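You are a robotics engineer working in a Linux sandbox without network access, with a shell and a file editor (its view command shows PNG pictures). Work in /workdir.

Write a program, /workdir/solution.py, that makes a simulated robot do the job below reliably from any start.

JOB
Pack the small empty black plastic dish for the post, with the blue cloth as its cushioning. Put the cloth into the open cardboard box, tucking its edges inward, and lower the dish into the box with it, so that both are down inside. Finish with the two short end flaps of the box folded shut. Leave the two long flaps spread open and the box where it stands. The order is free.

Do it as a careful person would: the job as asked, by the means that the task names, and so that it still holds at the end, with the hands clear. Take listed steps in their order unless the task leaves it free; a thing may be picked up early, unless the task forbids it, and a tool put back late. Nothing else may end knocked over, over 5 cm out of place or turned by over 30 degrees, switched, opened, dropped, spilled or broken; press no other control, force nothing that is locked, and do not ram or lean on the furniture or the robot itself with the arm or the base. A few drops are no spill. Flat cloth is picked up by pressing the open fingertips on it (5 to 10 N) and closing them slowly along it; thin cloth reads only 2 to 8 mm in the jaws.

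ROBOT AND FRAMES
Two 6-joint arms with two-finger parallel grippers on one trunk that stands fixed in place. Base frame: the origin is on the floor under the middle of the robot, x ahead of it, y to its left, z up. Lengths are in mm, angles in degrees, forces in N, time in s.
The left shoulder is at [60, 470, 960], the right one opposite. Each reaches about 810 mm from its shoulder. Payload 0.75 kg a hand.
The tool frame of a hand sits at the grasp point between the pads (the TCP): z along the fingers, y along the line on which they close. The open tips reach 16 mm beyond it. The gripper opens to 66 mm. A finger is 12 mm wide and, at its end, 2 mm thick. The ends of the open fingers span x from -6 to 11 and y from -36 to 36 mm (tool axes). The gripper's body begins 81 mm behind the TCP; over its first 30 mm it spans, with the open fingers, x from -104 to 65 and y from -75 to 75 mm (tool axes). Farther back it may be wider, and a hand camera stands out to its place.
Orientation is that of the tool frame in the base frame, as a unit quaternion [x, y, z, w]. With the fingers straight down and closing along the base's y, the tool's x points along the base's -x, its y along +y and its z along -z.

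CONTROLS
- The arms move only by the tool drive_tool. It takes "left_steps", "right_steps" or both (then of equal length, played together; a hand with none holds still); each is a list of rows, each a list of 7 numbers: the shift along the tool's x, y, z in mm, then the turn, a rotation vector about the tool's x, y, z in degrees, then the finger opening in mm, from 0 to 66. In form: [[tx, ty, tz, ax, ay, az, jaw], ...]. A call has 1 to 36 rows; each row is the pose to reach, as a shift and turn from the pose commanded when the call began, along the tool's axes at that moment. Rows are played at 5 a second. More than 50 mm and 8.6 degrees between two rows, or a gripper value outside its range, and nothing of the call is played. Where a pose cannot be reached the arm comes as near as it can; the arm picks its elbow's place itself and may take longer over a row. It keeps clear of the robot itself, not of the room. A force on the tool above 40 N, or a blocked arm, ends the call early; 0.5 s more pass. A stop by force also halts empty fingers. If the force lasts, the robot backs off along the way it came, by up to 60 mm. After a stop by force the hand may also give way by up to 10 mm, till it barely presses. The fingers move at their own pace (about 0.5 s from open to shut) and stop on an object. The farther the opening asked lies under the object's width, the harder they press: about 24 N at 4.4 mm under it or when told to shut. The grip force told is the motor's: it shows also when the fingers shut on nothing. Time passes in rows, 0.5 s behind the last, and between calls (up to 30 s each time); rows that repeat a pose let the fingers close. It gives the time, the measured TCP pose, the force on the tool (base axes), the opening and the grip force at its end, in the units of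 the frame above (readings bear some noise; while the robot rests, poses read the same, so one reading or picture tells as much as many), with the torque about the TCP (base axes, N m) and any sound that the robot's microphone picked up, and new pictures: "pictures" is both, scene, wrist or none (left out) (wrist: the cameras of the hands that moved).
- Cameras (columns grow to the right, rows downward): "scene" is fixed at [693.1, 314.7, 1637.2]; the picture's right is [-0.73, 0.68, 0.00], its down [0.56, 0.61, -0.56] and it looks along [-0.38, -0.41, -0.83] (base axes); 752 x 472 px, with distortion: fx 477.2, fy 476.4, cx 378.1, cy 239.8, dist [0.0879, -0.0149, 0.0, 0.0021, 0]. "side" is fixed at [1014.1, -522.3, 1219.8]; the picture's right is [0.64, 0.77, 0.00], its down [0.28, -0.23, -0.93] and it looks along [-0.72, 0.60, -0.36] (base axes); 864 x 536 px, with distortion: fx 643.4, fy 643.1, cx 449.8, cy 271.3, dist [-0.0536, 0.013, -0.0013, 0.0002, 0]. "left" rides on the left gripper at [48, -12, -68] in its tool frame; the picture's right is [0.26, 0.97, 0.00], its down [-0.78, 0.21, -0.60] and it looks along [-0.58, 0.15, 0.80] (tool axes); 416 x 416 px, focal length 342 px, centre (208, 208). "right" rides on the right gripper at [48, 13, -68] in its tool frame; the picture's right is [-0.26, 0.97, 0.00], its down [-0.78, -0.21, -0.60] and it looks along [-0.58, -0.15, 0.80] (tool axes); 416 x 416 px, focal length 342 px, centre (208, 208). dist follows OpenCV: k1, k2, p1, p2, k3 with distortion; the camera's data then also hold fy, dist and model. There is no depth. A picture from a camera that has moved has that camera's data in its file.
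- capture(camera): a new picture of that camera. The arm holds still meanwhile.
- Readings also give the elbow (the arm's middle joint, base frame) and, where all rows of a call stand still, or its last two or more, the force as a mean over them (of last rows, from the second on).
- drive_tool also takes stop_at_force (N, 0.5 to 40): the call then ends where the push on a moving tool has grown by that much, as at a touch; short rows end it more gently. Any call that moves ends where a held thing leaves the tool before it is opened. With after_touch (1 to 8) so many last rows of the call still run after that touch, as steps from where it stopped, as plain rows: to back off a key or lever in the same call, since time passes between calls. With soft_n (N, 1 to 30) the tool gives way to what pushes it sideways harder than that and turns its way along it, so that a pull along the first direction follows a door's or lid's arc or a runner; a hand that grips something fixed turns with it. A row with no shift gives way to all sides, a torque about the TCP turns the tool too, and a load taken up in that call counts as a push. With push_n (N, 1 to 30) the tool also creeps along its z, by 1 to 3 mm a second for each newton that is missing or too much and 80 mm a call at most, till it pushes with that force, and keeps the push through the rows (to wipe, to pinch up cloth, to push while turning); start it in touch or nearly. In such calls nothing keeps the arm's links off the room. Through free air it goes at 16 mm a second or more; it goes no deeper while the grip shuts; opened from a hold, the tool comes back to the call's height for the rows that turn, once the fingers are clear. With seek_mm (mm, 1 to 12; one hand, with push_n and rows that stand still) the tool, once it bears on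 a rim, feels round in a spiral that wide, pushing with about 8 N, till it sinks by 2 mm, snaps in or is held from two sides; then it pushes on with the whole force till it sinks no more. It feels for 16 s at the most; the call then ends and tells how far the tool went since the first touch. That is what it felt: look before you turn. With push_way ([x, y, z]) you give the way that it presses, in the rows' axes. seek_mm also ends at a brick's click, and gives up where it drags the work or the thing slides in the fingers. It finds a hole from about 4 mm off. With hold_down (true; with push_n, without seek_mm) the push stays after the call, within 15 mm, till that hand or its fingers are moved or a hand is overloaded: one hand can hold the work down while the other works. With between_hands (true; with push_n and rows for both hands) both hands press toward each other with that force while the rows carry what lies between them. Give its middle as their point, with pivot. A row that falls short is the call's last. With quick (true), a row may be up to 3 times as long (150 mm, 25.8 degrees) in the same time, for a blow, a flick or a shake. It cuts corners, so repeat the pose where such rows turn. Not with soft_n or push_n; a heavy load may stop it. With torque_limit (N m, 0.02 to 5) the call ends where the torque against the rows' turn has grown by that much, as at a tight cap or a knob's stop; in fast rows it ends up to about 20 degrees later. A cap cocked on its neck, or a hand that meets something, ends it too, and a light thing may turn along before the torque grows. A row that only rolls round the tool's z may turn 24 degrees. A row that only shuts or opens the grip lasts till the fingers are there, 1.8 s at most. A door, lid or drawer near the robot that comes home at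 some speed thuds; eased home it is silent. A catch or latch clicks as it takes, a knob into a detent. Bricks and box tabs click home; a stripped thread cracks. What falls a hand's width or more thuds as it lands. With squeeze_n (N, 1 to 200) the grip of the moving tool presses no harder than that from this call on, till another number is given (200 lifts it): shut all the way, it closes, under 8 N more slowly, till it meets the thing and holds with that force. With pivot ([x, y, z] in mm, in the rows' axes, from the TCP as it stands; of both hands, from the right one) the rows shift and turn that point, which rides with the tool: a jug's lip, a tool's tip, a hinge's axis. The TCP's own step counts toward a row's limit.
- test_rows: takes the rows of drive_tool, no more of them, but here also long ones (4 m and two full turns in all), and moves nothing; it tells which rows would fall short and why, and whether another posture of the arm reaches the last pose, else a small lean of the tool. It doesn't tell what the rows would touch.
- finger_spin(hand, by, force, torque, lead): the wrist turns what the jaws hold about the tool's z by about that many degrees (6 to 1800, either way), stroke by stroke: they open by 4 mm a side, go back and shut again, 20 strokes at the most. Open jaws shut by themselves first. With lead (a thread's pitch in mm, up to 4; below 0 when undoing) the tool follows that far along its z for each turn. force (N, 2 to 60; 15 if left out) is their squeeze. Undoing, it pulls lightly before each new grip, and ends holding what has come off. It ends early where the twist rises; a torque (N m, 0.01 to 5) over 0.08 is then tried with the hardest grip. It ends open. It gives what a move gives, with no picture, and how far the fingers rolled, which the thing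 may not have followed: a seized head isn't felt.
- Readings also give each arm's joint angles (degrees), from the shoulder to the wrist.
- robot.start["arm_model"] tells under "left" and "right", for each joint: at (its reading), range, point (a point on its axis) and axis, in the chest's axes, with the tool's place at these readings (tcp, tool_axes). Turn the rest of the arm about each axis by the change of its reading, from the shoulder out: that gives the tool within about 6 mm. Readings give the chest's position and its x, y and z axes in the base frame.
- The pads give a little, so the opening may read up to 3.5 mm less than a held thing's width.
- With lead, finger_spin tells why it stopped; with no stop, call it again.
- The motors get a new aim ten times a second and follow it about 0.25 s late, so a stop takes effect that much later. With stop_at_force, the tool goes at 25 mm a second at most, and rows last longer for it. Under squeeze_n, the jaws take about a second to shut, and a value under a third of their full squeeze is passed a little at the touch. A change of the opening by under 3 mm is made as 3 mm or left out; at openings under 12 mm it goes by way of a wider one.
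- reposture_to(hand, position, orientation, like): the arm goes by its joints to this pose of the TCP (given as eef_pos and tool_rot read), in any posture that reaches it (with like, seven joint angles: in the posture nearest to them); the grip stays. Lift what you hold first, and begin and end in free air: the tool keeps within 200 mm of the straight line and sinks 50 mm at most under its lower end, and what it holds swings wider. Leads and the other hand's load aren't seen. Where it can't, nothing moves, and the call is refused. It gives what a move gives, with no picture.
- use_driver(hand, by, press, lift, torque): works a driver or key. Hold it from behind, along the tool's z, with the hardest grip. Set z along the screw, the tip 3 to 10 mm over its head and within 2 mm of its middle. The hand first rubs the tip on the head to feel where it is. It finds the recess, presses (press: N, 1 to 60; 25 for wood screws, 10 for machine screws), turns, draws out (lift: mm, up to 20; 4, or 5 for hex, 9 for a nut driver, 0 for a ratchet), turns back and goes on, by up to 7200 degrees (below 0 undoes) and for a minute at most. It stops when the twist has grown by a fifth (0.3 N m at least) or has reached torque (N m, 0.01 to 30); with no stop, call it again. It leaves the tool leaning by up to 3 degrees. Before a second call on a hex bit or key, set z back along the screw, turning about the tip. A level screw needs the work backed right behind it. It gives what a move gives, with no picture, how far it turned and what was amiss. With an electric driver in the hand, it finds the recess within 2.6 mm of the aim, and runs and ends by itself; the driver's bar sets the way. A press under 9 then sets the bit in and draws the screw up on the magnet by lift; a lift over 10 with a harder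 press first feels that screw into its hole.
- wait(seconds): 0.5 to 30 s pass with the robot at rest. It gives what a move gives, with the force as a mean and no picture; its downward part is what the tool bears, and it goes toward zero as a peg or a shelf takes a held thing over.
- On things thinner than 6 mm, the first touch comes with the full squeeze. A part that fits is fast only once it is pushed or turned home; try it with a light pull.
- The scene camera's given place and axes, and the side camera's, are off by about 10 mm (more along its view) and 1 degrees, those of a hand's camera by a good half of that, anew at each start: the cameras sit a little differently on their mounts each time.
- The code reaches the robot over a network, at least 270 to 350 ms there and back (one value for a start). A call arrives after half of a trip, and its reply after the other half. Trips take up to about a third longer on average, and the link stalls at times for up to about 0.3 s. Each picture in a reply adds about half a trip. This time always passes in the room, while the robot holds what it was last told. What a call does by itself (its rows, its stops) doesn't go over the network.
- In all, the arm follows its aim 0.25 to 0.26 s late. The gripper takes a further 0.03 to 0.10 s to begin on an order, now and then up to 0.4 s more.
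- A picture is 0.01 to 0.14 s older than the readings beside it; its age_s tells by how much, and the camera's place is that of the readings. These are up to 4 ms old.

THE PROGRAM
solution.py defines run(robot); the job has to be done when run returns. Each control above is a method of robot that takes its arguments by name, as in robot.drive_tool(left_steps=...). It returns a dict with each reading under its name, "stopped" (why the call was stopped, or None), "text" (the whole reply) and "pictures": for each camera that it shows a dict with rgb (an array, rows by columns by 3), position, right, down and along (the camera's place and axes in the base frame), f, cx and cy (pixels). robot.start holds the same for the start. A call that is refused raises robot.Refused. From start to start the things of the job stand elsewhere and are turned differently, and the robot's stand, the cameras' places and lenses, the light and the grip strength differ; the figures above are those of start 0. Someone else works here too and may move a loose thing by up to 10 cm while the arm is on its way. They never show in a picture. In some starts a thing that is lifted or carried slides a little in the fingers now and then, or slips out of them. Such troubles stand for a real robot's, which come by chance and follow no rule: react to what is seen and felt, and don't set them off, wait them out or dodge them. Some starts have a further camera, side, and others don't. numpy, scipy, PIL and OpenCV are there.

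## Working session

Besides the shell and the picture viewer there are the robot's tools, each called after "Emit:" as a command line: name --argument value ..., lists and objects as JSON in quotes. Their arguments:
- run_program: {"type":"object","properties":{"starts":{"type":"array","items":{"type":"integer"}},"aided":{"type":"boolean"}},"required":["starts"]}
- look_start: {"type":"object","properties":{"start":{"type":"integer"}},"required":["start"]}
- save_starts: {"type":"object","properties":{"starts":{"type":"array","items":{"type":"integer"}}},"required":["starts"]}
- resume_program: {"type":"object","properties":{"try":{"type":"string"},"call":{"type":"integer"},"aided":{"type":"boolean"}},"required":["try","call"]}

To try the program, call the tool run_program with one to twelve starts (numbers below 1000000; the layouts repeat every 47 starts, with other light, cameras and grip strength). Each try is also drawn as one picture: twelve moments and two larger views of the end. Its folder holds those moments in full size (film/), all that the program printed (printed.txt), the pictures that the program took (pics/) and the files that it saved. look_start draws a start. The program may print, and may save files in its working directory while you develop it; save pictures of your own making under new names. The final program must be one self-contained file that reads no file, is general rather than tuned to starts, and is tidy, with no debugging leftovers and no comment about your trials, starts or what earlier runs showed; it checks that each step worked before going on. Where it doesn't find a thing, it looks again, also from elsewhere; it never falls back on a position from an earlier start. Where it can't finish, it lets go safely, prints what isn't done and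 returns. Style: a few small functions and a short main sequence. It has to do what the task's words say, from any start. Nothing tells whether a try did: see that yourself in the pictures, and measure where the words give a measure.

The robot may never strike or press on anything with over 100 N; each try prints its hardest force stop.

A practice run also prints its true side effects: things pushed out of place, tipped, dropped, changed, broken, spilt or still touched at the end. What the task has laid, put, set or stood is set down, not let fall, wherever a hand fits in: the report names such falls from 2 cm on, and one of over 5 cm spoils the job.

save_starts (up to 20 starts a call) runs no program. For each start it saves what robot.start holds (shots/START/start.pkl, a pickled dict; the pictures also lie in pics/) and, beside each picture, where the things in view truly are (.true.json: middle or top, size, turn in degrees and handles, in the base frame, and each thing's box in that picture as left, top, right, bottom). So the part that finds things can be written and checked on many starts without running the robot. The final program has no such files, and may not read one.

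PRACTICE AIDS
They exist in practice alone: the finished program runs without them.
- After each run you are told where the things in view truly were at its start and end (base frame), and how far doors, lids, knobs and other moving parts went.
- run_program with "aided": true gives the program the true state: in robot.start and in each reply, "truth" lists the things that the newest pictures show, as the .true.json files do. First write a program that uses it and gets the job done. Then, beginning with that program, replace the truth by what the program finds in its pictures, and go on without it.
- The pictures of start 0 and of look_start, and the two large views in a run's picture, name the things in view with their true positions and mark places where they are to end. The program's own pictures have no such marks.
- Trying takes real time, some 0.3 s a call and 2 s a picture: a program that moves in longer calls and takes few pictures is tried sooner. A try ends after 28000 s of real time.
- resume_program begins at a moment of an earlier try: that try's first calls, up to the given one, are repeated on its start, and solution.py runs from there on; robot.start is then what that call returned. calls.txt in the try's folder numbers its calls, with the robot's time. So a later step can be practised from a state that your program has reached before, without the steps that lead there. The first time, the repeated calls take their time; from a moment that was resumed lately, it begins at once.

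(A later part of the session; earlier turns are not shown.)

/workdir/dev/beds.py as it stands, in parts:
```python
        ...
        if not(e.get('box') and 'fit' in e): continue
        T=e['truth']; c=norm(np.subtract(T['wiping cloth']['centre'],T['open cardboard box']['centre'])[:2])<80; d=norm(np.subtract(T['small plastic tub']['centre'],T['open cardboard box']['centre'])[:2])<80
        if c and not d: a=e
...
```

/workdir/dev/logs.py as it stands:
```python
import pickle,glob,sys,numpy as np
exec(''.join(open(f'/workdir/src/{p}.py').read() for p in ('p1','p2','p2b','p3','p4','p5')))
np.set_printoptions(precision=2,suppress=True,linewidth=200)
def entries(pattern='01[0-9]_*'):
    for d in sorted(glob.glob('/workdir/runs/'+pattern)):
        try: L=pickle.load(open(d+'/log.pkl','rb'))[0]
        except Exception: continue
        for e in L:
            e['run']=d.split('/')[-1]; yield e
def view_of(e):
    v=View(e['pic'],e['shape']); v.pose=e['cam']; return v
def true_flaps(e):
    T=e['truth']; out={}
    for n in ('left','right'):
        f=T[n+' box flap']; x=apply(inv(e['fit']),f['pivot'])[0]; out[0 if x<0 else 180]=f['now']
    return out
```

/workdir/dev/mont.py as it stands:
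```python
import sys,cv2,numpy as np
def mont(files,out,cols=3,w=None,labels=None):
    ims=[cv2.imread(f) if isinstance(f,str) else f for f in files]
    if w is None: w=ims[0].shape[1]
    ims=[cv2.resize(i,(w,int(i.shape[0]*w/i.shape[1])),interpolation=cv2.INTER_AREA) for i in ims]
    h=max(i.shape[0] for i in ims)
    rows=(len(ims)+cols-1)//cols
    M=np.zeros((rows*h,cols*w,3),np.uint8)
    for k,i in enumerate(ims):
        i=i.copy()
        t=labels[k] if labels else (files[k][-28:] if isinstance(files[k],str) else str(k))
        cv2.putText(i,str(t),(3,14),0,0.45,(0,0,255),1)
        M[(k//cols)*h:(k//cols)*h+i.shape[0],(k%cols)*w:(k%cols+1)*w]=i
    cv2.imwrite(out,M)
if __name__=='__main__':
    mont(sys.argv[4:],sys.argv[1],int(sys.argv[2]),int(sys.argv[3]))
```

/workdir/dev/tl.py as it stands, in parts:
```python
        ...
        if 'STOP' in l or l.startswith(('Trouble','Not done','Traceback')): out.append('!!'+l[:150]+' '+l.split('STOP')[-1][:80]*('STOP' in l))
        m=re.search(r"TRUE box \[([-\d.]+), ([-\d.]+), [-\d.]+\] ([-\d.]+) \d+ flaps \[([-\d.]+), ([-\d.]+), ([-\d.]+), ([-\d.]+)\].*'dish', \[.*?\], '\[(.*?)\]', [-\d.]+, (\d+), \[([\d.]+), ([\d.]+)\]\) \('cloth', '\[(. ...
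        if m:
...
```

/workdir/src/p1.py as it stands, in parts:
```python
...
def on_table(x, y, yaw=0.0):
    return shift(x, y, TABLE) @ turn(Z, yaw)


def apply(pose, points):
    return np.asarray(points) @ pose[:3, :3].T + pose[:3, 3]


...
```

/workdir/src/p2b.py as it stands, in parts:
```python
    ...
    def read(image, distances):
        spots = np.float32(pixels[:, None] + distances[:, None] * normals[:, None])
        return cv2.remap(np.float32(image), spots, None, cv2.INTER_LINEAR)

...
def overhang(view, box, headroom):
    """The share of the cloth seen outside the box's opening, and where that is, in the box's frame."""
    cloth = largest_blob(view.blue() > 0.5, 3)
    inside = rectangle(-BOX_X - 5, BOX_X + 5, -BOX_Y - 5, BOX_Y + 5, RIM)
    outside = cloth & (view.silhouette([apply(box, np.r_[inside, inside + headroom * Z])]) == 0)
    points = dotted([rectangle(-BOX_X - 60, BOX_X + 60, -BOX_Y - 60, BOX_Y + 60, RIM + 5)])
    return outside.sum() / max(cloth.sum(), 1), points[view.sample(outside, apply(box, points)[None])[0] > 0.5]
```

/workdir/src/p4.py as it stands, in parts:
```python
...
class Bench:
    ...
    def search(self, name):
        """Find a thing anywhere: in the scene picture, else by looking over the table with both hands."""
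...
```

View /workdir/dev/beds.png

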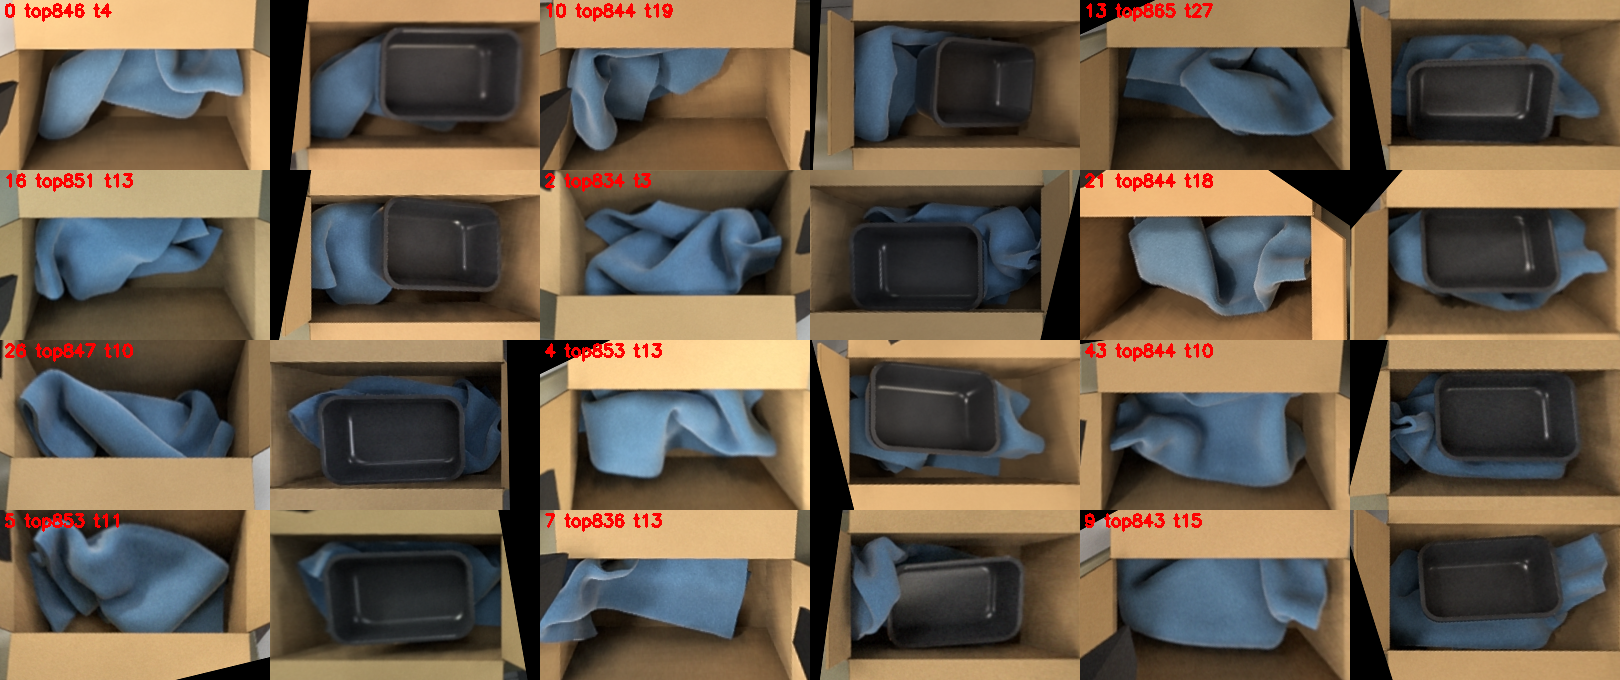

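```bash
cd /workdir && grep -e "dish'" runs/015_start{0,2,7,21}/printed.txt | sed -E "s/.*start([0-9]+).*\('dish', (\[[^]]*\]).*/\1 dish \2/" | uniq | tr '\n' ';'; echo; grep -B1 "no longer" runs/015_start{0,2,7,21}/printed.txt | grep match | cut -c1-120; grep -v '^$' runs/015_start7/printed.txt | sed -n '/#16/,/#33/p' | grep -v -e match -e 'fit ' | sed -E "s/\('dish'.*\('cloth'/cloth/" | cut -c1-190; cd runs/015_start7; ls pics | grep png | tr '\n' ' '; python3 ../../dev/mont.py ../../dev/m.png 4 400 $(ls pics/0[234]*.png | head -8)
```

```text
0 dish [513.0, 127.0, 780.0];0 dish [572.0, 59.0, 780.0];0 dish [357.0, -40.0, 824.0];0 dish [356.0, -37.0, 824.0];2 dish [540.0, 141.0, 780.0];2 dish [594.0, 68.0, 780.0];2 dish [597.0, 69.0, 780.0];2 dish [399.0, 11.0, 811.0];7 dish [499.0, 139.0, 780.0];7 dish [547.0, 82.0, 780.0];7 dish [384.0, -33.0, 806.0];21 dish [524.0, 35.0, 780.0];21 dish [515.0, -41.0, 780.0];21 dish [309.0, -134.0, 814.0];
runs/015_start0/printed.txt-   match 036_left 1x40 score=0.68 at=[564.1  78. ] yaw=-150
runs/015_start2/printed.txt-   match 032_left 1x40 score=0.46 at=[552.  90.] yaw=162
runs/015_start7/printed.txt-   match 040_left 1x40 score=0.37 at=[537.1 105. ] yaw=62
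runs/015_start21/printed.txt-   match 033_left 1x40 score=0.16 at=[456. 111.] yaw=-10
#16 r move<lay_cloth t=51/331 at=[435.  24. 838.] err=[-5.2 -5.  -7.8] F=[-18. -22.   0.] jaw=4.7/20.6 
#17 r grip<release t=57/377 at=[435.  24. 838.] err=[-4.5 -4.2 -8.8] F=[-13. -16.   2.] jaw=20.7/0.0 
      TRUE box [385.0, -32.0, 804.0] -134.0 0 flaps [-30.1, -25.8, -80.0, -80.0] cloth, '[ 28.6 -21.   61. ]', 900.0, '[[-89, -10, 9], [-67, -33, 14], [80, -51, 28], [94, 42, 61]]')
#19 r move<release t=60/401 at=[431.  18. 937.] err=[-1.7 -0.2 -2.3] F=[ 0.  1. -8.] jaw=20.7/0.1 
      TRUE box [385.0, -32.0, 804.0] -134.0 0 flaps [-30.1, -25.8, -80.0, -80.0] cloth, '[ 32.9 -19.7  55. ]', 901.0, '[[-86, -8, 9], [-65, -32, 9], [84, -51, 28], [94, 42, 61]]')
#21 r travel<look_at t=63/405 at=[ 302. -100. 1077.] err=[ 1.6  0.6 -1.6] F=[13. 19.  7.] jaw=65.5/0.1 
      TRUE box [385.0, -32.0, 804.0] -134.0 0 flaps [-30.1, -25.8, -80.0, -80.0] cloth, '[ 32.9 -19.7  55. ]', 901.0, '[[-86, -8, 9], [-65, -32, 9], [84, -51, 28], [94, 42, 61]]')
   overhang 0.150 14
   plan right {'down': '[313. -70. 804.] 16'}
#23 r travel<tuck_cloth t=69/413 at=[337. -45. 929.] err=[-4.1 -1.6  0.9] F=[3. 4. 6.] jaw=0.0/16.4 
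#24 r move<tuck_cloth t=74/446 at=[337. -45. 929.] err=[ 3.1  1.2 -0.1] F=[-18. -24.  -5.] jaw=0.0/16.1 
#25 r travel<look_at t=78/451 at=[ 301.  -96. 1078.] err=[ 2.2 -1.2 -2.2] F=[14. 18.  9.] jaw=65.9/0.0 
      TRUE box [384.0, -31.0, 804.0] -134.0 0 flaps [-30.1, -25.7, -80.0, -80.0] cloth, '[ 36.5 -13.4  38. ]', 890.0, '[[-84, -6, 9], [-63, -31, 9], [98, -38, 20], [88, 52, 31]]')
   overhang 0.045 3
   plan right {'down': '[313. -70. 804.] 16'}
#27 r travel<tuck_cloth t=84/460 at=[337. -44. 929.] err=[0.6 1.1 2.5] F=[-0. -1.  4.] jaw=0.0/16.6 
#28 r move<tuck_cloth t=89/486 at=[337. -44. 929.] err=[ 1.1  2.6 -0.6] F=[-17. -25.  -4.] jaw=0.0/16.0 
#29 r travel<look_at t=93/491 at=[ 301.  -96. 1079.] err=[-0.3  0.1 -4. ] F=[13. 18.  9.] jaw=65.9/0.1 
      TRUE box [384.0, -31.0, 804.0] -134.0 0 flaps [-30.1, -25.7, -80.0, -80.0] cloth, '[ 36.5 -13.4  36. ]', 884.0, '[[-84, -6, 9], [-63, -31, 9], [98, -38, 14], [85, 52, 26]]')
   overhang 0.029 0
#31 r travel<look_at t=96/499 at=[ 301.  -96. 1079.] err=[0.4 0.4 3.8] F=[-4. -6. -9.] jaw=65.9/0.0 
      TRUE box [384.0, -31.0, 804.0] -134.0 0 flaps [-30.1, -25.7, -80.0, -80.0] cloth, '[ 36.5 -13.4  36. ]', 884.0, '[[-84, -6, 9], [-63, -31, 9], [98, -38, 14], [85, 52, 26]]')
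   share 0.04
   plan left {'pinch': '[524. 198. 794.] 10', 'seated': '[411.   7. 831.] 3'}
#34 r travel<park t=104/511 at=[ 280. -410. 1096.] err=[-1.5  2.   1.1] F=[12.  4.  7.] jaw=65.9/0.0 
#35 l travel<look_at t=107/516 at=[ 300.   45. 1069.] err=[-0.1 -1.9  0.9] F=[-10.  21. -10.] jaw=65.9/0.1 
      TRUE box [384.0, -31.0, 804.0] -134.0 0 flaps [-30.1, -25.7, -80.0, -80.0] cloth, '[ 36.5 -13.4  36. ]', 884.0, '[[-84, -6, 9], [-63, -31, 9], [98, -38, 14], [85, 52, 26]]')
#37 l travel<look_at t=112/522 at=[463. 164. 954.] err=[ 0.4 -0.9  1.5] F=[-11.   8.  -1.] jaw=65.9/0.0 
      TRUE box [384.0, -31.0, 804.0] -134.0 0 flaps [-30.1, -25.7, -80.0, -80.0] cloth, '[ 36.5 -13.4  36. ]', 884.0, '[[-84, -6, 9], [-63, -31, 9], [98, -38, 14], [85, 52, 26]]')
   plan left {'pinch': '[530. 188. 794.] 10', 'seated': '[421.  -3. 832.] 4'}
#39 l travel<lower_dish t=116/531 at=[532. 197. 839.] err=[-2.   1.4 -3.4] F=[ 3. -2.  5.] jaw=65.9/0.0 
Trouble: the dish is no longer under the hand
#41 l grip<release t=118/533 at=[532. 197. 839.] err=[-1.8  1.8 -5.3] F=[-1.  0.  4.] jaw=65.9/0.0 
      TRUE box [384.0, -31.0, 804.0] -134.0 0 flaps [-30.1, -25.7, -80.0, -80.0] cloth, '[ 36.5 -13.4  36. ]', 884.0, '[[-84, -6, 9], [-63, -31, 9], [98, -38, 14], [85, 52, 26]]')
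#43 l move<release t=122/538 at=[533. 205. 938.] err=[ 2.6 -1.9  3.1] F=[ 1. -1. -8.] jaw=65.9/0.2 
      TRUE box [384.0, -31.0, 804.0] -134.0 0 flaps [-30.1, -25.7, -80.0, -80.0] cloth, '[ 36.5 -13.4  36. ]', 884.0, '[[-84, -6, 9], [-63, -31, 9], [98, -38, 14], [85, 52, 26]]')
#45 l travel<park t=125/543 at=[ 280.  410. 1080.] err=[-0.1 -1.7 -2.6] F=[10. -3.  4.] jaw=65.9/0.1 
#46 r travel<look_at t=128/547 at=[ 308. -105. 1078.] err=[ 1.2 -1.9  0. ] F=[-5. -9. -3.] jaw=65.9/0.1 
      TRUE box [384.0, -31.0, 804.0] -134.0 0 flaps [-30.1, -25.7, -80.0, -80.0] cloth, '[ 36.5 -13.4  36. ]', 884.0, '[[-84, -6, 9], [-63, -31, 9], [98, -38, 14], [85, 52, 26]]')
   share 0.04
   plan left {'pinch': '[581. 137. 794.] 13', 'seated': '[411.   6. 832.] 7'}
#49 r travel<park t=136/559 at=[ 280. -410. 1096.] err=[ 1.   0.8 -2.7] F=[12.  5.  6.] jaw=65.9/0.1 
#50 l travel<look_at t=139/563 at=[ 299.   46. 1060.] err=[-2.9 -0.3 -0.6] F=[-9. 17. -9.] jaw=65.9/0.2 
      TRUE box [384.0, -31.0, 804.0] -134.0 0 flaps [-30.1, -25.7, -80.0, -80.0] cloth, '[ 36.5 -13.4  36. ]', 884.0, '[[-84, -6, 9], [-63, -31, 9], [98, -38, 14], [85, 52, 26]]')
#52 l travel<look_at t=143/569 at=[485. 117. 948.] err=[-0.3  2.5  2.7] F=[-15.  12.  -3.] jaw=65.9/0.0 
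      TRUE box [384.0, -31.0, 804.0] -134.0 0 flaps [-30.1, -25.7, -80.0, -80.0] cloth, '[ 36.5 -13.4  36. ]', 884.0, '[[-84, -6, 9], [-63, -31, 9], [98, -38, 14], [85, 52, 26]]')
   plan left {'pinch': '[577. 128. 794.] 14', 'seated': '[422.  -5. 832.] 7'}
#54 l travel<lower_dish t=148/576 at=[573. 141. 836.] err=[-2.4 -0.2 -3.6] F=[-2.  1.  4.] jaw=65.9/0.0 
#56 l move<lower_dish t=151/579 at=[572. 131. 782.] err=[ 3.8 -1.7  1.9] F=[-20.  12.   5.] jaw=44.1/0.0 
#57 l grip<lower_dish t=153/581 at=[572. 131. 782.] err=[ 5.3 -2.9  2. ] F=[-13.   9.   4.] jaw=2.0/21.2 
#58 l move<lower_dish t=154/584 at=[601. 160. 817.] err=[ 4.2 -1.3  1.7] F=[-2.  1. -7.] jaw=2.0/21.2 
#59 l travel<lower_dish t=158/588 at=[422.  -5. 945.] err=[ 2.4 -1.9  1.3] F=[-15.  21.  -6.] jaw=2.0/20.5 
#60 l move<lower_dish t=161/599 at=[422.  -5. 820.] err=[-1.9  3.2 -1.6] F=[-13.  17.   3.] jaw=2.0/20.9 
#61 l grip<release t=162/606 at=[422.  -5. 820.] err=[-0.8  1.5 -1.6] F=[-0. -1.  4.] jaw=14.0/0.1 
      TRUE box [380.0, -32.0, 804.0] -135.0 0 flaps [-39.2, -25.8, -80.0, -80.0] cloth, '[ 34.6 -10.6  32. ]', 880.0, '[[-84, -6, 9], [-63, -30, 9], [98, -40, 10], [86, 52, 12]]')
#63 l move<release t=165/612 at=[419.  -0. 920.] err=[ 1.7 -1.   2.9] F=[-1.  0. -8.] jaw=14.0/0.2 
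      TRUE box [380.0, -32.0, 804.0] -135.0 0 flaps [-39.4, -25.8, -80.0, -80.0] cloth, '[ 34.6 -10.6  32. ]', 880.0, '[[-84, -6, 9], [-63, -30, 9], [98, -40, 10], [86, 52, 12]]')
#65 l travel<park t=169/617 at=[ 280.  410. 1078.] err=[ 0.7 -0.1  2.8] F=[ 9. -4.  4.] jaw=65.9/0.1 
#66 r travel<look_at t=172/621 at=[ 307. -105. 1078.] err=[-2.2 -0.   3.3] F=[-11. -16. -10.] jaw=65.9/0.0 
      TRUE box [380.0, -32.0, 804.0] -135.0 0 flaps [-39.4, -25.8, -80.0, -80.0] cloth, '[ 34.6 -10.6  32. ]', 880.0, '[[-84, -6, 9], [-63, -30, 9], [98, -40, 10], [86, 52, 12]]')
   share 0.41
#68 r travel<park t=177/627 at=[ 280. -410. 1096.] err=[ 2.2  0.8 -1.3] F=[11.  5.  5.] jaw=65.9/0.1 
Packed.
000_left.png 000_right.png 000_scene.png 000_side.png 001_scene.png 002_scene.png 006_right.png 008_right.png 024_side.png 026_side.png 029_right.png 035_right.png 041_right.png 044_right.png 045_scene.png 049_left.png 052_left.png 054_left.png 057_side.png 059_side.png 063_right.png 064_scene.png 068_left.png 070_left.png 073_left.png 081_side.png 083_side.png 087_right.png 
```

View /workdir/dev/m.png

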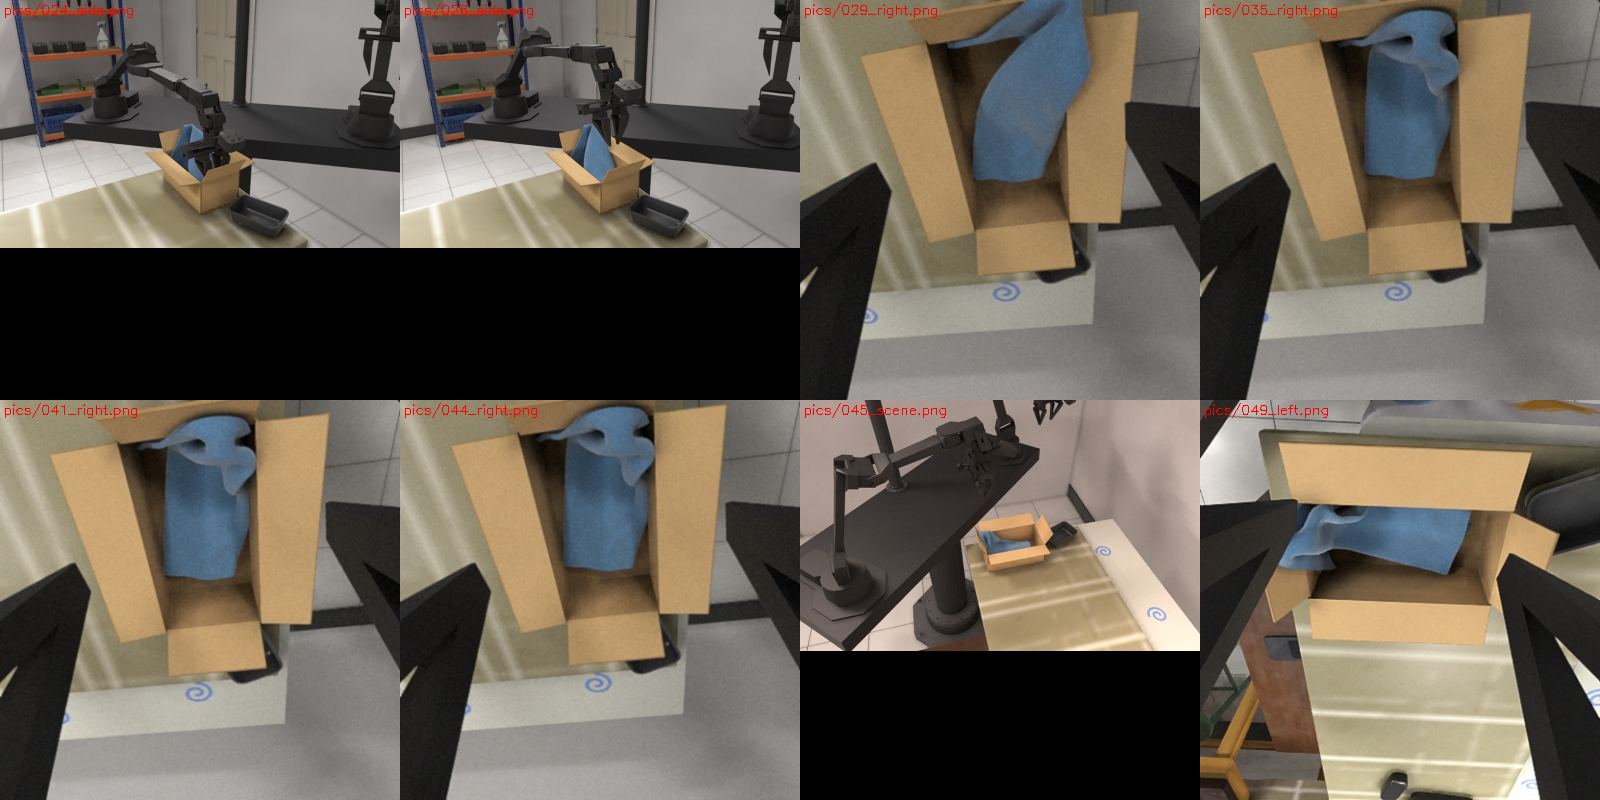

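```bash
cd /workdir/dev && cat > t16.py <<'E'
from logs import *
import itertools,re
for run in sorted(glob.glob('/workdir/runs/01[345]_*')):
    txt=open(run+'/printed.txt').read()
    L=txt.split('\n'); k=max(i for i,l in enumerate(L) if 'move<lower_dish' in l)
    at=np.array(re.search(r'at=\[(.*?)\]',L[k]).group(1).split(),float); err=np.array(re.search(r'err=\[(.*?)\]',L[k]).group(1).split(),float)
    fit=[l for l in L[:k] if l.strip().startswith('fit')][-2]
    f=np.array(re.search(r'at=\[(.*?)\]',fit).group(1).split(),float)
    t0=[l for l in L[:k] if 'TRUE' in l][-1]; t=[l for l in L[k:] if 'TRUE' in l][0]
    g=re.search(r"box \[([-\d.]+), ([-\d.]+), [-\d.]+\] ([-\d.]+)",t0).groups(); B=on_table(*map(float,g))
    d=re.search(r"'dish', \[.*?\], '\[(.*?)\]', ([-\d.]+), (\d+)",t).groups()
    print(run[14:],'tcp',apply(inv(B),at).round(),'err',(inv(B)[:3,:3]@err).round(),'fit-true',apply(inv(B),[*f,761])[:2].round(),'dish',d[0],d[1:]) if run[16]!='4' else None
out=[]
for run,es in itertools.groupby(entries('01[345]*'),lambda e:e['run']):
    seen=set()
    for e in es:
        if not(e.get('box') and 'fit' in e): continue
        T=e['truth']; c=norm(np.subtract(T['wiping cloth']['centre'],T['open cardboard box']['centre'])[:2])<80; d=norm(np.subtract(T['small plastic tub']['centre'],T['open cardboard box']['centre'])[:2])<80
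        key=(e['tag'][4],T['wiping cloth']['top_z'])
        if c and not d and key not in seen:
            seen.add(key); v=view_of(e); r=[overhang(v,e['fit'],h)[0]*100 for h in (0,8,15)]
            if r[0]>.1 or key[1]>855: out.append((key[1],run[2:]+key[0],np.round(r,1)))
for o in sorted(out,key=lambda o:o[0]): print(*o)
E
python3 t16.py
```

```text
013_start1 tcp [-56.  -1.  73.] err [-1. -1.  1.] fit-true [-4. -1.] dish -3.  1. 53. ('0.0', '3')
013_start11 tcp [-56.   0.  63.] err [-1. -2.  1.] fit-true [-5. -0.] dish  0.7  9.9 53.  ('2.0', '17')
013_start12 tcp [48.  9. 61.] err [2. 1. 3.] fit-true [-3. 11.] dish -5.8 13.  51.  ('-1.0', '16')
013_start14 tcp [44.  4. 65.] err [-0.  2.  3.] fit-true [-6.  4.] dish -11.7   2.8  48.  ('-1.0', '7')
013_start21 tcp [40. -6. 63.] err [ 1. -0.  5.] fit-true [-7. -2.] dish -9.4 12.  55.  ('0.0', '23')
013_start24 tcp [53. -0. 63.] err [0. 1. 4.] fit-true [ 2. -0.] dish -10.2   4.5  53.  ('-6.0', '7')
013_start26 tcp [-6. -0. 65.] err [ 2.  5. 18.] fit-true [-3. -9.] dish  -8.5 -13.6  57.  ('0.0', '12')
013_start3 tcp [-50.  -1.  67.] err [-0.  0.  5.] fit-true [-1.  2.] dish  4.7  6.8 57.  ('0.0', '6')
013_start32 tcp [-43.  -3.  55.] err [2. 1. 7.] fit-true [ 4. -3.] dish 12.6  5.8 56.  ('0.0', '6')
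013_start38 tcp [-37.  -0.  69.] err [ 1. -2.  2.] fit-true [14. -1.] dish 20.1 -1.3 51.  ('-1.0', '10')
013_start4 tcp [ 2.  8. 67.] err [-0.  4. 11.] fit-true [-1. -6.] dish  7.3 -7.3 59.  ('9.0', '18')
013_start43 tcp [ 3. -7. 69.] err [-1. -3. 10.] fit-true [2. 4.] dish -5.8  9.8 55.  ('4.0', '14')
015_start0 tcp [  3. -31.  77.] err [-3. -1.  8.] fit-true [ -3. -11.] dish 24.2  7.1 63.  ('0.0', '8')
015_start10 tcp [ -4. -41.  58.] err [-0. -0.  4.] fit-true [ -6. -18.] dish 24.7  2.  44.  ('-2.0', '19')
015_start13 tcp [-44.   6.  78.] err [ 1. -0.  3.] fit-true [ 8. -4.] dish 20.9 11.6 55.  ('5.0', '25')
015_start16 tcp [ 12. -17.  80.] err [-1. -3. 10.] fit-true [11.  2.] dish 19.3 10.3 54.  ('-3.0', '13')
015_start2 tcp [32.  8. 64.] err [-2. -3. -1.] fit-true [-4.  3.] dish -17.6 -13.2  50.  ('0.0', '3')
015_start21 tcp [ -3. -11.  71.] err [0. 1. 2.] fit-true [-7. 11.] dish -6.2 12.1 53.  ('0.0', '18')
015_start26 tcp [-55. -10.  74.] err [-0.  1.  4.] fit-true [-7. -2.] dish  -1.5 -10.7  55.  ('0.0', '10')
015_start4 tcp [-41. -11.  70.] err [-0. -0.  4.] fit-true [-2. -6.] dish  23. -10.  57. ('-2.0', '13')
015_start43 tcp [64.  8. 73.] err [-2.  3.  0.] fit-true [3. 4.] dish  8.5  9.9 53.  ('0.0', '10')
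015_start5 tcp [58.  4. 67.] err [0. 0. 3.] fit-true [6. 3.] dish -7.  -1.2 59.  ('1.0', '11')
015_start7 tcp [-45.   9.  59.] err [-1. -4. -2.] fit-true [7. 7.] dish -2.1  3.5 45.  ('5.0', '13')
015_start9 tcp [-59.  -6.  66.] err [-1. -0.  4.] fit-true [ 4. -4.] dish -3.6  9.3 48.  ('1.0', '15')
856.0 3_start11r [0. 0. 0.]
856.0 3_start11l [0. 0. 0.]
856.0 5_start26r [0. 0. 0.]
856.0 5_start26l [0. 0. 0.]
858.0 4_start13r [0. 0. 0.]
858.0 4_start13l [0. 0. 0.]
859.0 5_start9r [0. 0. 0.]
859.0 5_start9l [0. 0. 0.]
860.0 3_start14l [0. 0. 0.]
860.0 4_start7r [0. 0. 0.]
860.0 4_start7l [0. 0. 0.]
873.0 3_start32r [0. 0. 0.]
884.0 5_start7r [2.9 2.9 2.9]
884.0 5_start7l [4.8 3.7 2.8]
890.0 5_start7r [4.5 4.5 4.5]
901.0 5_start7r [16.7 15.8 15. ]
```

```bash
cd /workdir; ls; ls src dev; cat dev/build.sh; wc -l src/*; cat src/p1*.py
```

```text
__pycache__
dev
pics
runs
shots
solution.py
src
start0
dev:
an1.py
an2.py
an3.py
an4.py
an5.py
an6.py
an7.py
base.py
beds.png
beds.py
build.sh
debug.py
e1.py
e2.py
e3.py
e4.py
key.py
kin.py
lib0.py
lib1.py
logs.py
m.png
m1.png
m2.png
mont.py
sum.py
t1.py
t10.py
t11.py
t12.py
t13.py
t14.py
t15.py
t16.py
t2.py
t3.py
t4.py
t5.py
t6.py
t7.py
t8.py
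t9.py
tab.py
tl.py
v1.py
v2.py
v3.py
vis0.py
x1.py
x2.py

src:
p1.py
p2.py
p2b.py
p3.py
p4.py
p5.py
#!/bin/bash
# usage: build.sh [extra files...]
cd /workdir && cat src/p1.py src/p2.py src/p2b.py src/p3.py src/p4.py src/p5.py "$@" > solution.py && python3 -m py_compile solution.py && wc -l solution.py
  137 src/p1.py
  126 src/p2.py
  111 src/p2b.py
  181 src/p3.py
  126 src/p4.py
  235 src/p5.py
  916 total
"""Pack the cloth and the dish into the cardboard box and fold its short flaps shut.

Lengths are in mm and angles in degrees. A pose is a 4 x 4 matrix.
"""
from contextlib import suppress
from functools import lru_cache, partial
from itertools import product

import cv2
import numpy as np
from numpy.linalg import inv, norm
from scipy.optimize import least_squares
from scipy.spatial import ConvexHull
from scipy.spatial.transform import Rotation

X, Y, Z = np.eye(3)
TABLE = 761.0                                   # height of the work top
TRAVEL = TABLE + 220                            # an empty hand clears everything here
BOX_X, BOX_Y, FLOOR, RIM = 101.0, 55.0, 6.0, 86.0   # inside of the box, from its foot
FLAP, FLAP_OPEN, FLAP_SHUT = 54.5, -30.0, 90.0  # length and angles from upright
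DISH_X, DISH_Y, DISH_Z, TAPER = 61.0, 39.0, 38.0, 10.0
CLOTH = 260.0                                   # its side
SHOULDERS = {"left": np.array([60.0, 470.0, 960.0]), "right": np.array([60.0, -470.0, 960.0])}
UPPER_ARM, FOREARM, HAND = 305.9, 300.0, 199.7
STRETCH = 583.0                                 # farthest from shoulder to wrist
TIP, WIDE = 16.0, 66.0                          # fingertips beyond the TCP, full opening


class Mishap(Exception):
    """Something went wrong that another attempt may put right."""


# Geometry

def shift(x=0.0, y=0.0, z=0.0):
    pose = np.eye(4)
    pose[:3, 3] = x, y, z
    return pose


def turn(axis, angle=1.0):
    pose = np.eye(4)
    pose[:3, :3] = cv2.Rodrigues(np.radians(np.multiply(axis, float(angle))))[0]
    return pose


def turn_vector(pose):
    return Rotation.from_matrix(pose[:3, :3]).as_rotvec(degrees=True)


def turned_in_place(pose, vector):
    return shift(*pose[:3, 3]) @ turn(vector) @ shift(*-pose[:3, 3]) @ pose


def on_table(x, y, yaw=0.0):
    return shift(x, y, TABLE) @ turn(Z, yaw)


def apply(pose, points):
    return np.asarray(points) @ pose[:3, :3].T + pose[:3, 3]


def bearing(vector):
    return np.degrees(np.arctan2(vector[1], vector[0]))


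DOWN = turn(Y, 180)                             # fingers straight down


# Shapes, each a list of convex point sets in the thing's own frame

def rectangle(x0, x1, y0, y1, z=0.0):
    return np.array([(x0, y0, z), (x1, y0, z), (x1, y1, z), (x0, y1, z)], float)


def hinge(end):
    """Frame of a short flap's hinge (end 0 or 180): y along it, x into the box, z up."""
    return turn(Z, end) @ shift(-BOX_X, 0, RIM)


def flap_plate(frame, angle, half_width):
    return apply(frame @ turn(Y, angle - 90), rectangle(0, FLAP, -half_width, half_width))


def box_plates(flaps):
    """Long flaps, short flaps at their angles (None leaves one out), walls and floor."""
    floor = rectangle(-BOX_X, BOX_X, -BOX_Y, BOX_Y, FLOOR)
    top = floor + (RIM - FLOOR) * Z
    longs = [flap_plate(turn(Z, side) @ shift(-BOX_Y, 0, RIM + 3), -80, BOX_X + 2) for side in (90, -90)]
    shorts = [flap_plate(hinge(end), angle, BOX_Y - 1) for end, angle in flaps.items() if angle is not None]
    walls = [(floor[i - 1], floor[i], top[i], top[i - 1]) for i in range(4)]
    return np.array(longs + shorts + walls + [floor])


def rounded(half_x, half_y, radius, z):
    angles = np.radians([quarter + a for quarter in (0, 90, 180, 270) for a in (1, 23, 45, 67, 89)])
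    arc = np.c_[np.cos(angles), np.sin(angles)]
    return np.c_[np.sign(arc) * (half_x - radius, half_y - radius) + radius * arc, np.full(len(arc), z)]


OPENING = [rectangle(-BOX_X, BOX_X, -BOX_Y, BOX_Y, RIM)]
DISH_SHAPE = [np.r_[rounded(DISH_X, DISH_Y, 16, DISH_Z), rounded(DISH_X - 8, DISH_Y - 8, 10, 0)]]
DISH_FLOOR = [rounded(DISH_X - 14, DISH_Y - 14, 8, 0)]      # glossy, so not always dark


def hand_shape(jaw):
    """Fingers, gripper body, both hand cameras and wrist, each between two rectangles."""
    parts = []
    for side in (1, -1):
        inner = side * jaw / 2
        root = rectangle(-18, 29, inner, inner + side * 24, -45)
        parts += [(rectangle(-4, 8, inner, inner + side * 3, TIP), root), (root, root - 34 * Z)]
    for outline, front, back in (((-22, 27, -75, 75), -79, -100), ((30, 66, -30, 30), -60, -100),
                                 ((-112, -25, -27, 27), -90, -135), ((-35, 35, -35, 35), -98, -222)):
        parts.append((rectangle(*outline, front), rectangle(*outline, back)))
    return [np.concatenate(part) for part in parts]


def along(start, end, spacing):
    return np.linspace(start, end, int(norm(end - start) / spacing) + 2)


def dotted(plates):
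    """Points all over some rectangular plates."""
    return np.concatenate([along(p, p + d - a, 8) for a, b, _, d in plates for p in along(a, b, 8)])


@lru_cache(maxsize=None)
def hand_planes(jaw):
    return np.array([ConvexHull(part).equations for part in hand_shape(jaw)]), np.concatenate(hand_shape(jaw))


def room(pose, jaw, obstacles):
    """How far the hand keeps from the obstacle points and from the table; negative in a collision."""
    planes, corners = hand_planes(jaw)
    gaps = planes[..., :3] @ apply(inv(pose), obstacles).T + planes[..., 3:]
    return min(gaps.max(axis=1).min(), apply(pose, corners[corners[:, 2] < 0])[:, 2].min() - TABLE)
```

```bash
cd /workdir; cat src/p2_*.py src/p2.py 2>/dev/null | head -400
```

```text
# Seeing

CELL = 3.0
GRID = np.stack(np.broadcast_arrays(np.arange(90, 1000, CELL)[:, None], np.arange(-750, 750, CELL), TABLE), -1)
REACH = np.min([norm((GRID - shoulder)[..., :2], axis=2) for shoulder in SHOULDERS.values()], axis=0)


class View:
    """One picture, with the robot masked out, its colours balanced, and a view from above."""

    def __init__(self, picture, robot_shape):
        self.pose = shift(*picture["position"])
        axes = np.transpose([picture["right"], picture["down"], picture["along"]])
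        self.pose[:3, :3] = Rotation.from_matrix(axes).as_matrix()
        self.focal = np.array([picture["f"], picture.get("fy", picture["f"])])
        self.centre = np.array([picture["cx"], picture["cy"]]) - 0.5
        self.lens = picture.get("dist", np.zeros(5))
        logs = np.log(cv2.GaussianBlur(picture["rgb"].astype(np.float32), (0, 0), 1) + 10)
        self.light = logs.mean(axis=2)
        robot = self.silhouette(robot_shape) > 0
        self.free = 1 - cv2.dilate(np.uint8(robot), np.ones((31, 31)))
        grey = robot & (self.light <= np.median(self.light[robot])) if robot.any() else self.free > 0
        self.warmth = logs[..., 0] - logs[..., 2]
        self.warmth -= np.median(self.warmth[grey])

    def project(self, points, pose=None):
        """Pixels of these points; those behind the camera land far outside the picture."""
        local = apply(inv(self.pose if pose is None else pose), points)
        x, y = np.moveaxis(local[..., :2] / np.maximum(local[..., 2:], 1), -1, 0)
        k1, k2, p1, p2 = self.lens[:4]
        r2 = np.minimum(x * x + y * y, 1.5)
        gain = 1 + k1 * r2 + k2 * r2 * r2
        bent = np.stack([x * gain + 2 * p1 * x * y + p2 * (r2 + 2 * x * x),
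                         y * gain + 2 * p2 * x * y + p1 * (r2 + 2 * y * y)], -1)
        return np.where(local[..., 2:] > 1, np.clip(bent * self.focal + self.centre, -9999, 9999), -9999)

    def silhouette(self, shape):
        outlines = [self.project(part) for part in shape]
        return filled(self.light.shape, [pixels for pixels in outlines if (pixels > -9999).all()])

    def hide(self, shape):
        self.free = self.free * (1 - self.silhouette(shape))

    def sample(self, image, points):
        pixels = self.project(points).astype(np.float32)
        return cv2.remap(image.astype(np.float32), pixels, None, cv2.INTER_LINEAR)

    def from_above(self, image):
        """The image thrown on the table's cells, as far as the camera sees them steeply enough."""
        eye = self.pose[:3, 3]
        return self.sample(image, GRID) * (norm((GRID - eye)[..., :2], axis=2) < 2.5 * (eye[2] - TABLE))

    def card(self):
        return np.clip((self.warmth - 0.25) / 0.2, 0, 1)

    def blue(self):
        return np.clip((-self.warmth - 0.15) / 0.2, 0, 1)

    def dark(self):
        bright = np.percentile(self.light, 80)
        return np.clip((bright - 0.2 - self.light) / 0.7, 0, 1) * np.clip(1.5 - np.abs(self.warmth) / 0.15, 0, 1)


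def filled(size, outlines):
    mask = np.zeros(size, np.uint8)
    for outline in outlines:
        cv2.fillConvexPoly(mask, cv2.convexHull(np.int32(np.round(outline * 8))), 1, shift=3)
    return mask


def stencil(view, shape, hollow, pose):
    """The shape less its hollow, as the camera throws it on the table, and a ring around it."""
    eye = view.pose[:3, 3]

    def thrown(part):
        rays = apply(pose, part) - eye
        return (eye + rays * (TABLE - eye[2]) / rays[:, 2:] - pose[:3, 3])[:, 1::-1] / CELL

    half = int(min(np.abs(thrown(np.concatenate(shape))).max(), 200)) + 8
    body, hole = (filled((2 * half + 1,) * 2, [thrown(part) + half for part in parts]) for parts in (shape, hollow))
    ring = cv2.dilate(body, cv2.getStructuringElement(cv2.MORPH_ELLIPSE, (13, 13))) - body
    return body * (1 - hole), ring


def agreement(colour, seen, masks):
    """For each place: how clearly the colour fills the first mask and not the second (up to 1)."""
    stats = []
    for mask in masks:
        weight, total, squares = (cv2.filter2D(seen * colour ** power, -1, np.float32(mask) / max(mask.sum(), 1),
                                               borderType=cv2.BORDER_CONSTANT) for power in range(3))
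        weight = np.maximum(weight, 1e-3)
        stats.append((weight, total / weight, np.maximum(squares / weight - (total / weight) ** 2, 0)))
    (seen_in, mean_in, spread_in), (seen_out, mean_out, spread_out) = stats
    step = (mean_in - mean_out) / 2
    coverage = np.minimum(seen_in, seen_out)
    return step / np.sqrt(step ** 2 + (spread_in + spread_out) / 2 + 0.03) * np.minimum(coverage * 3, coverage ** 0.15)


def match(view, colour, shape, hollow, allowed, yaw=None):
    """Best score and pose for a shape of this colour; allowed weighs the cells of the table."""
    top, seen = view.from_above(colour), view.from_above(view.free)
    eye, points = view.pose[:3, 3], np.concatenate(shape)
    scale = (eye[2] - TABLE) / (eye[2] - TABLE - 0.7 * points[:, 2].max())
    lump = cv2.GaussianBlur(top * seen, (0, 0), norm(points[:, :2], axis=1).max() / CELL / 2) * allowed
    spot, score = GRID[np.unravel_index(lump.argmax(), lump.shape)][:2], 0.0
    for turns in (range(0, 180, 20), range(0, 180, 12), range(-6, 7, 3)) if yaw is None else [[0]] * 4:
        found = []
        for angle in np.add(turns, yaw or 0):
            scores = allowed * agreement(top, seen, stencil(view, shape, hollow, on_table(*spot, angle)))
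            found.append((scores.max(), angle, *GRID[np.unravel_index(scores.argmax(), scores.shape)][:2]))
        score, yaw, *place = max(found)
        spot = spot + (place - spot) / scale
    return score, on_table(*spot, yaw)


def largest_blob(mask, thinnest):
    solid = cv2.morphologyEx(np.uint8(mask), cv2.MORPH_OPEN, np.ones((thinnest, thinnest)))
    _, labels, stats, _ = cv2.connectedComponentsWithStats(solid)
    return (labels == np.r_[0, stats[1:, cv2.CC_STAT_AREA]].argmax()) & (solid > 0)


def blue_patch(view):
    """The cells of the table that the cloth covers."""
    return largest_blob((view.from_above(view.blue() * view.free) > 0.5) & (REACH < 980), 7)
```

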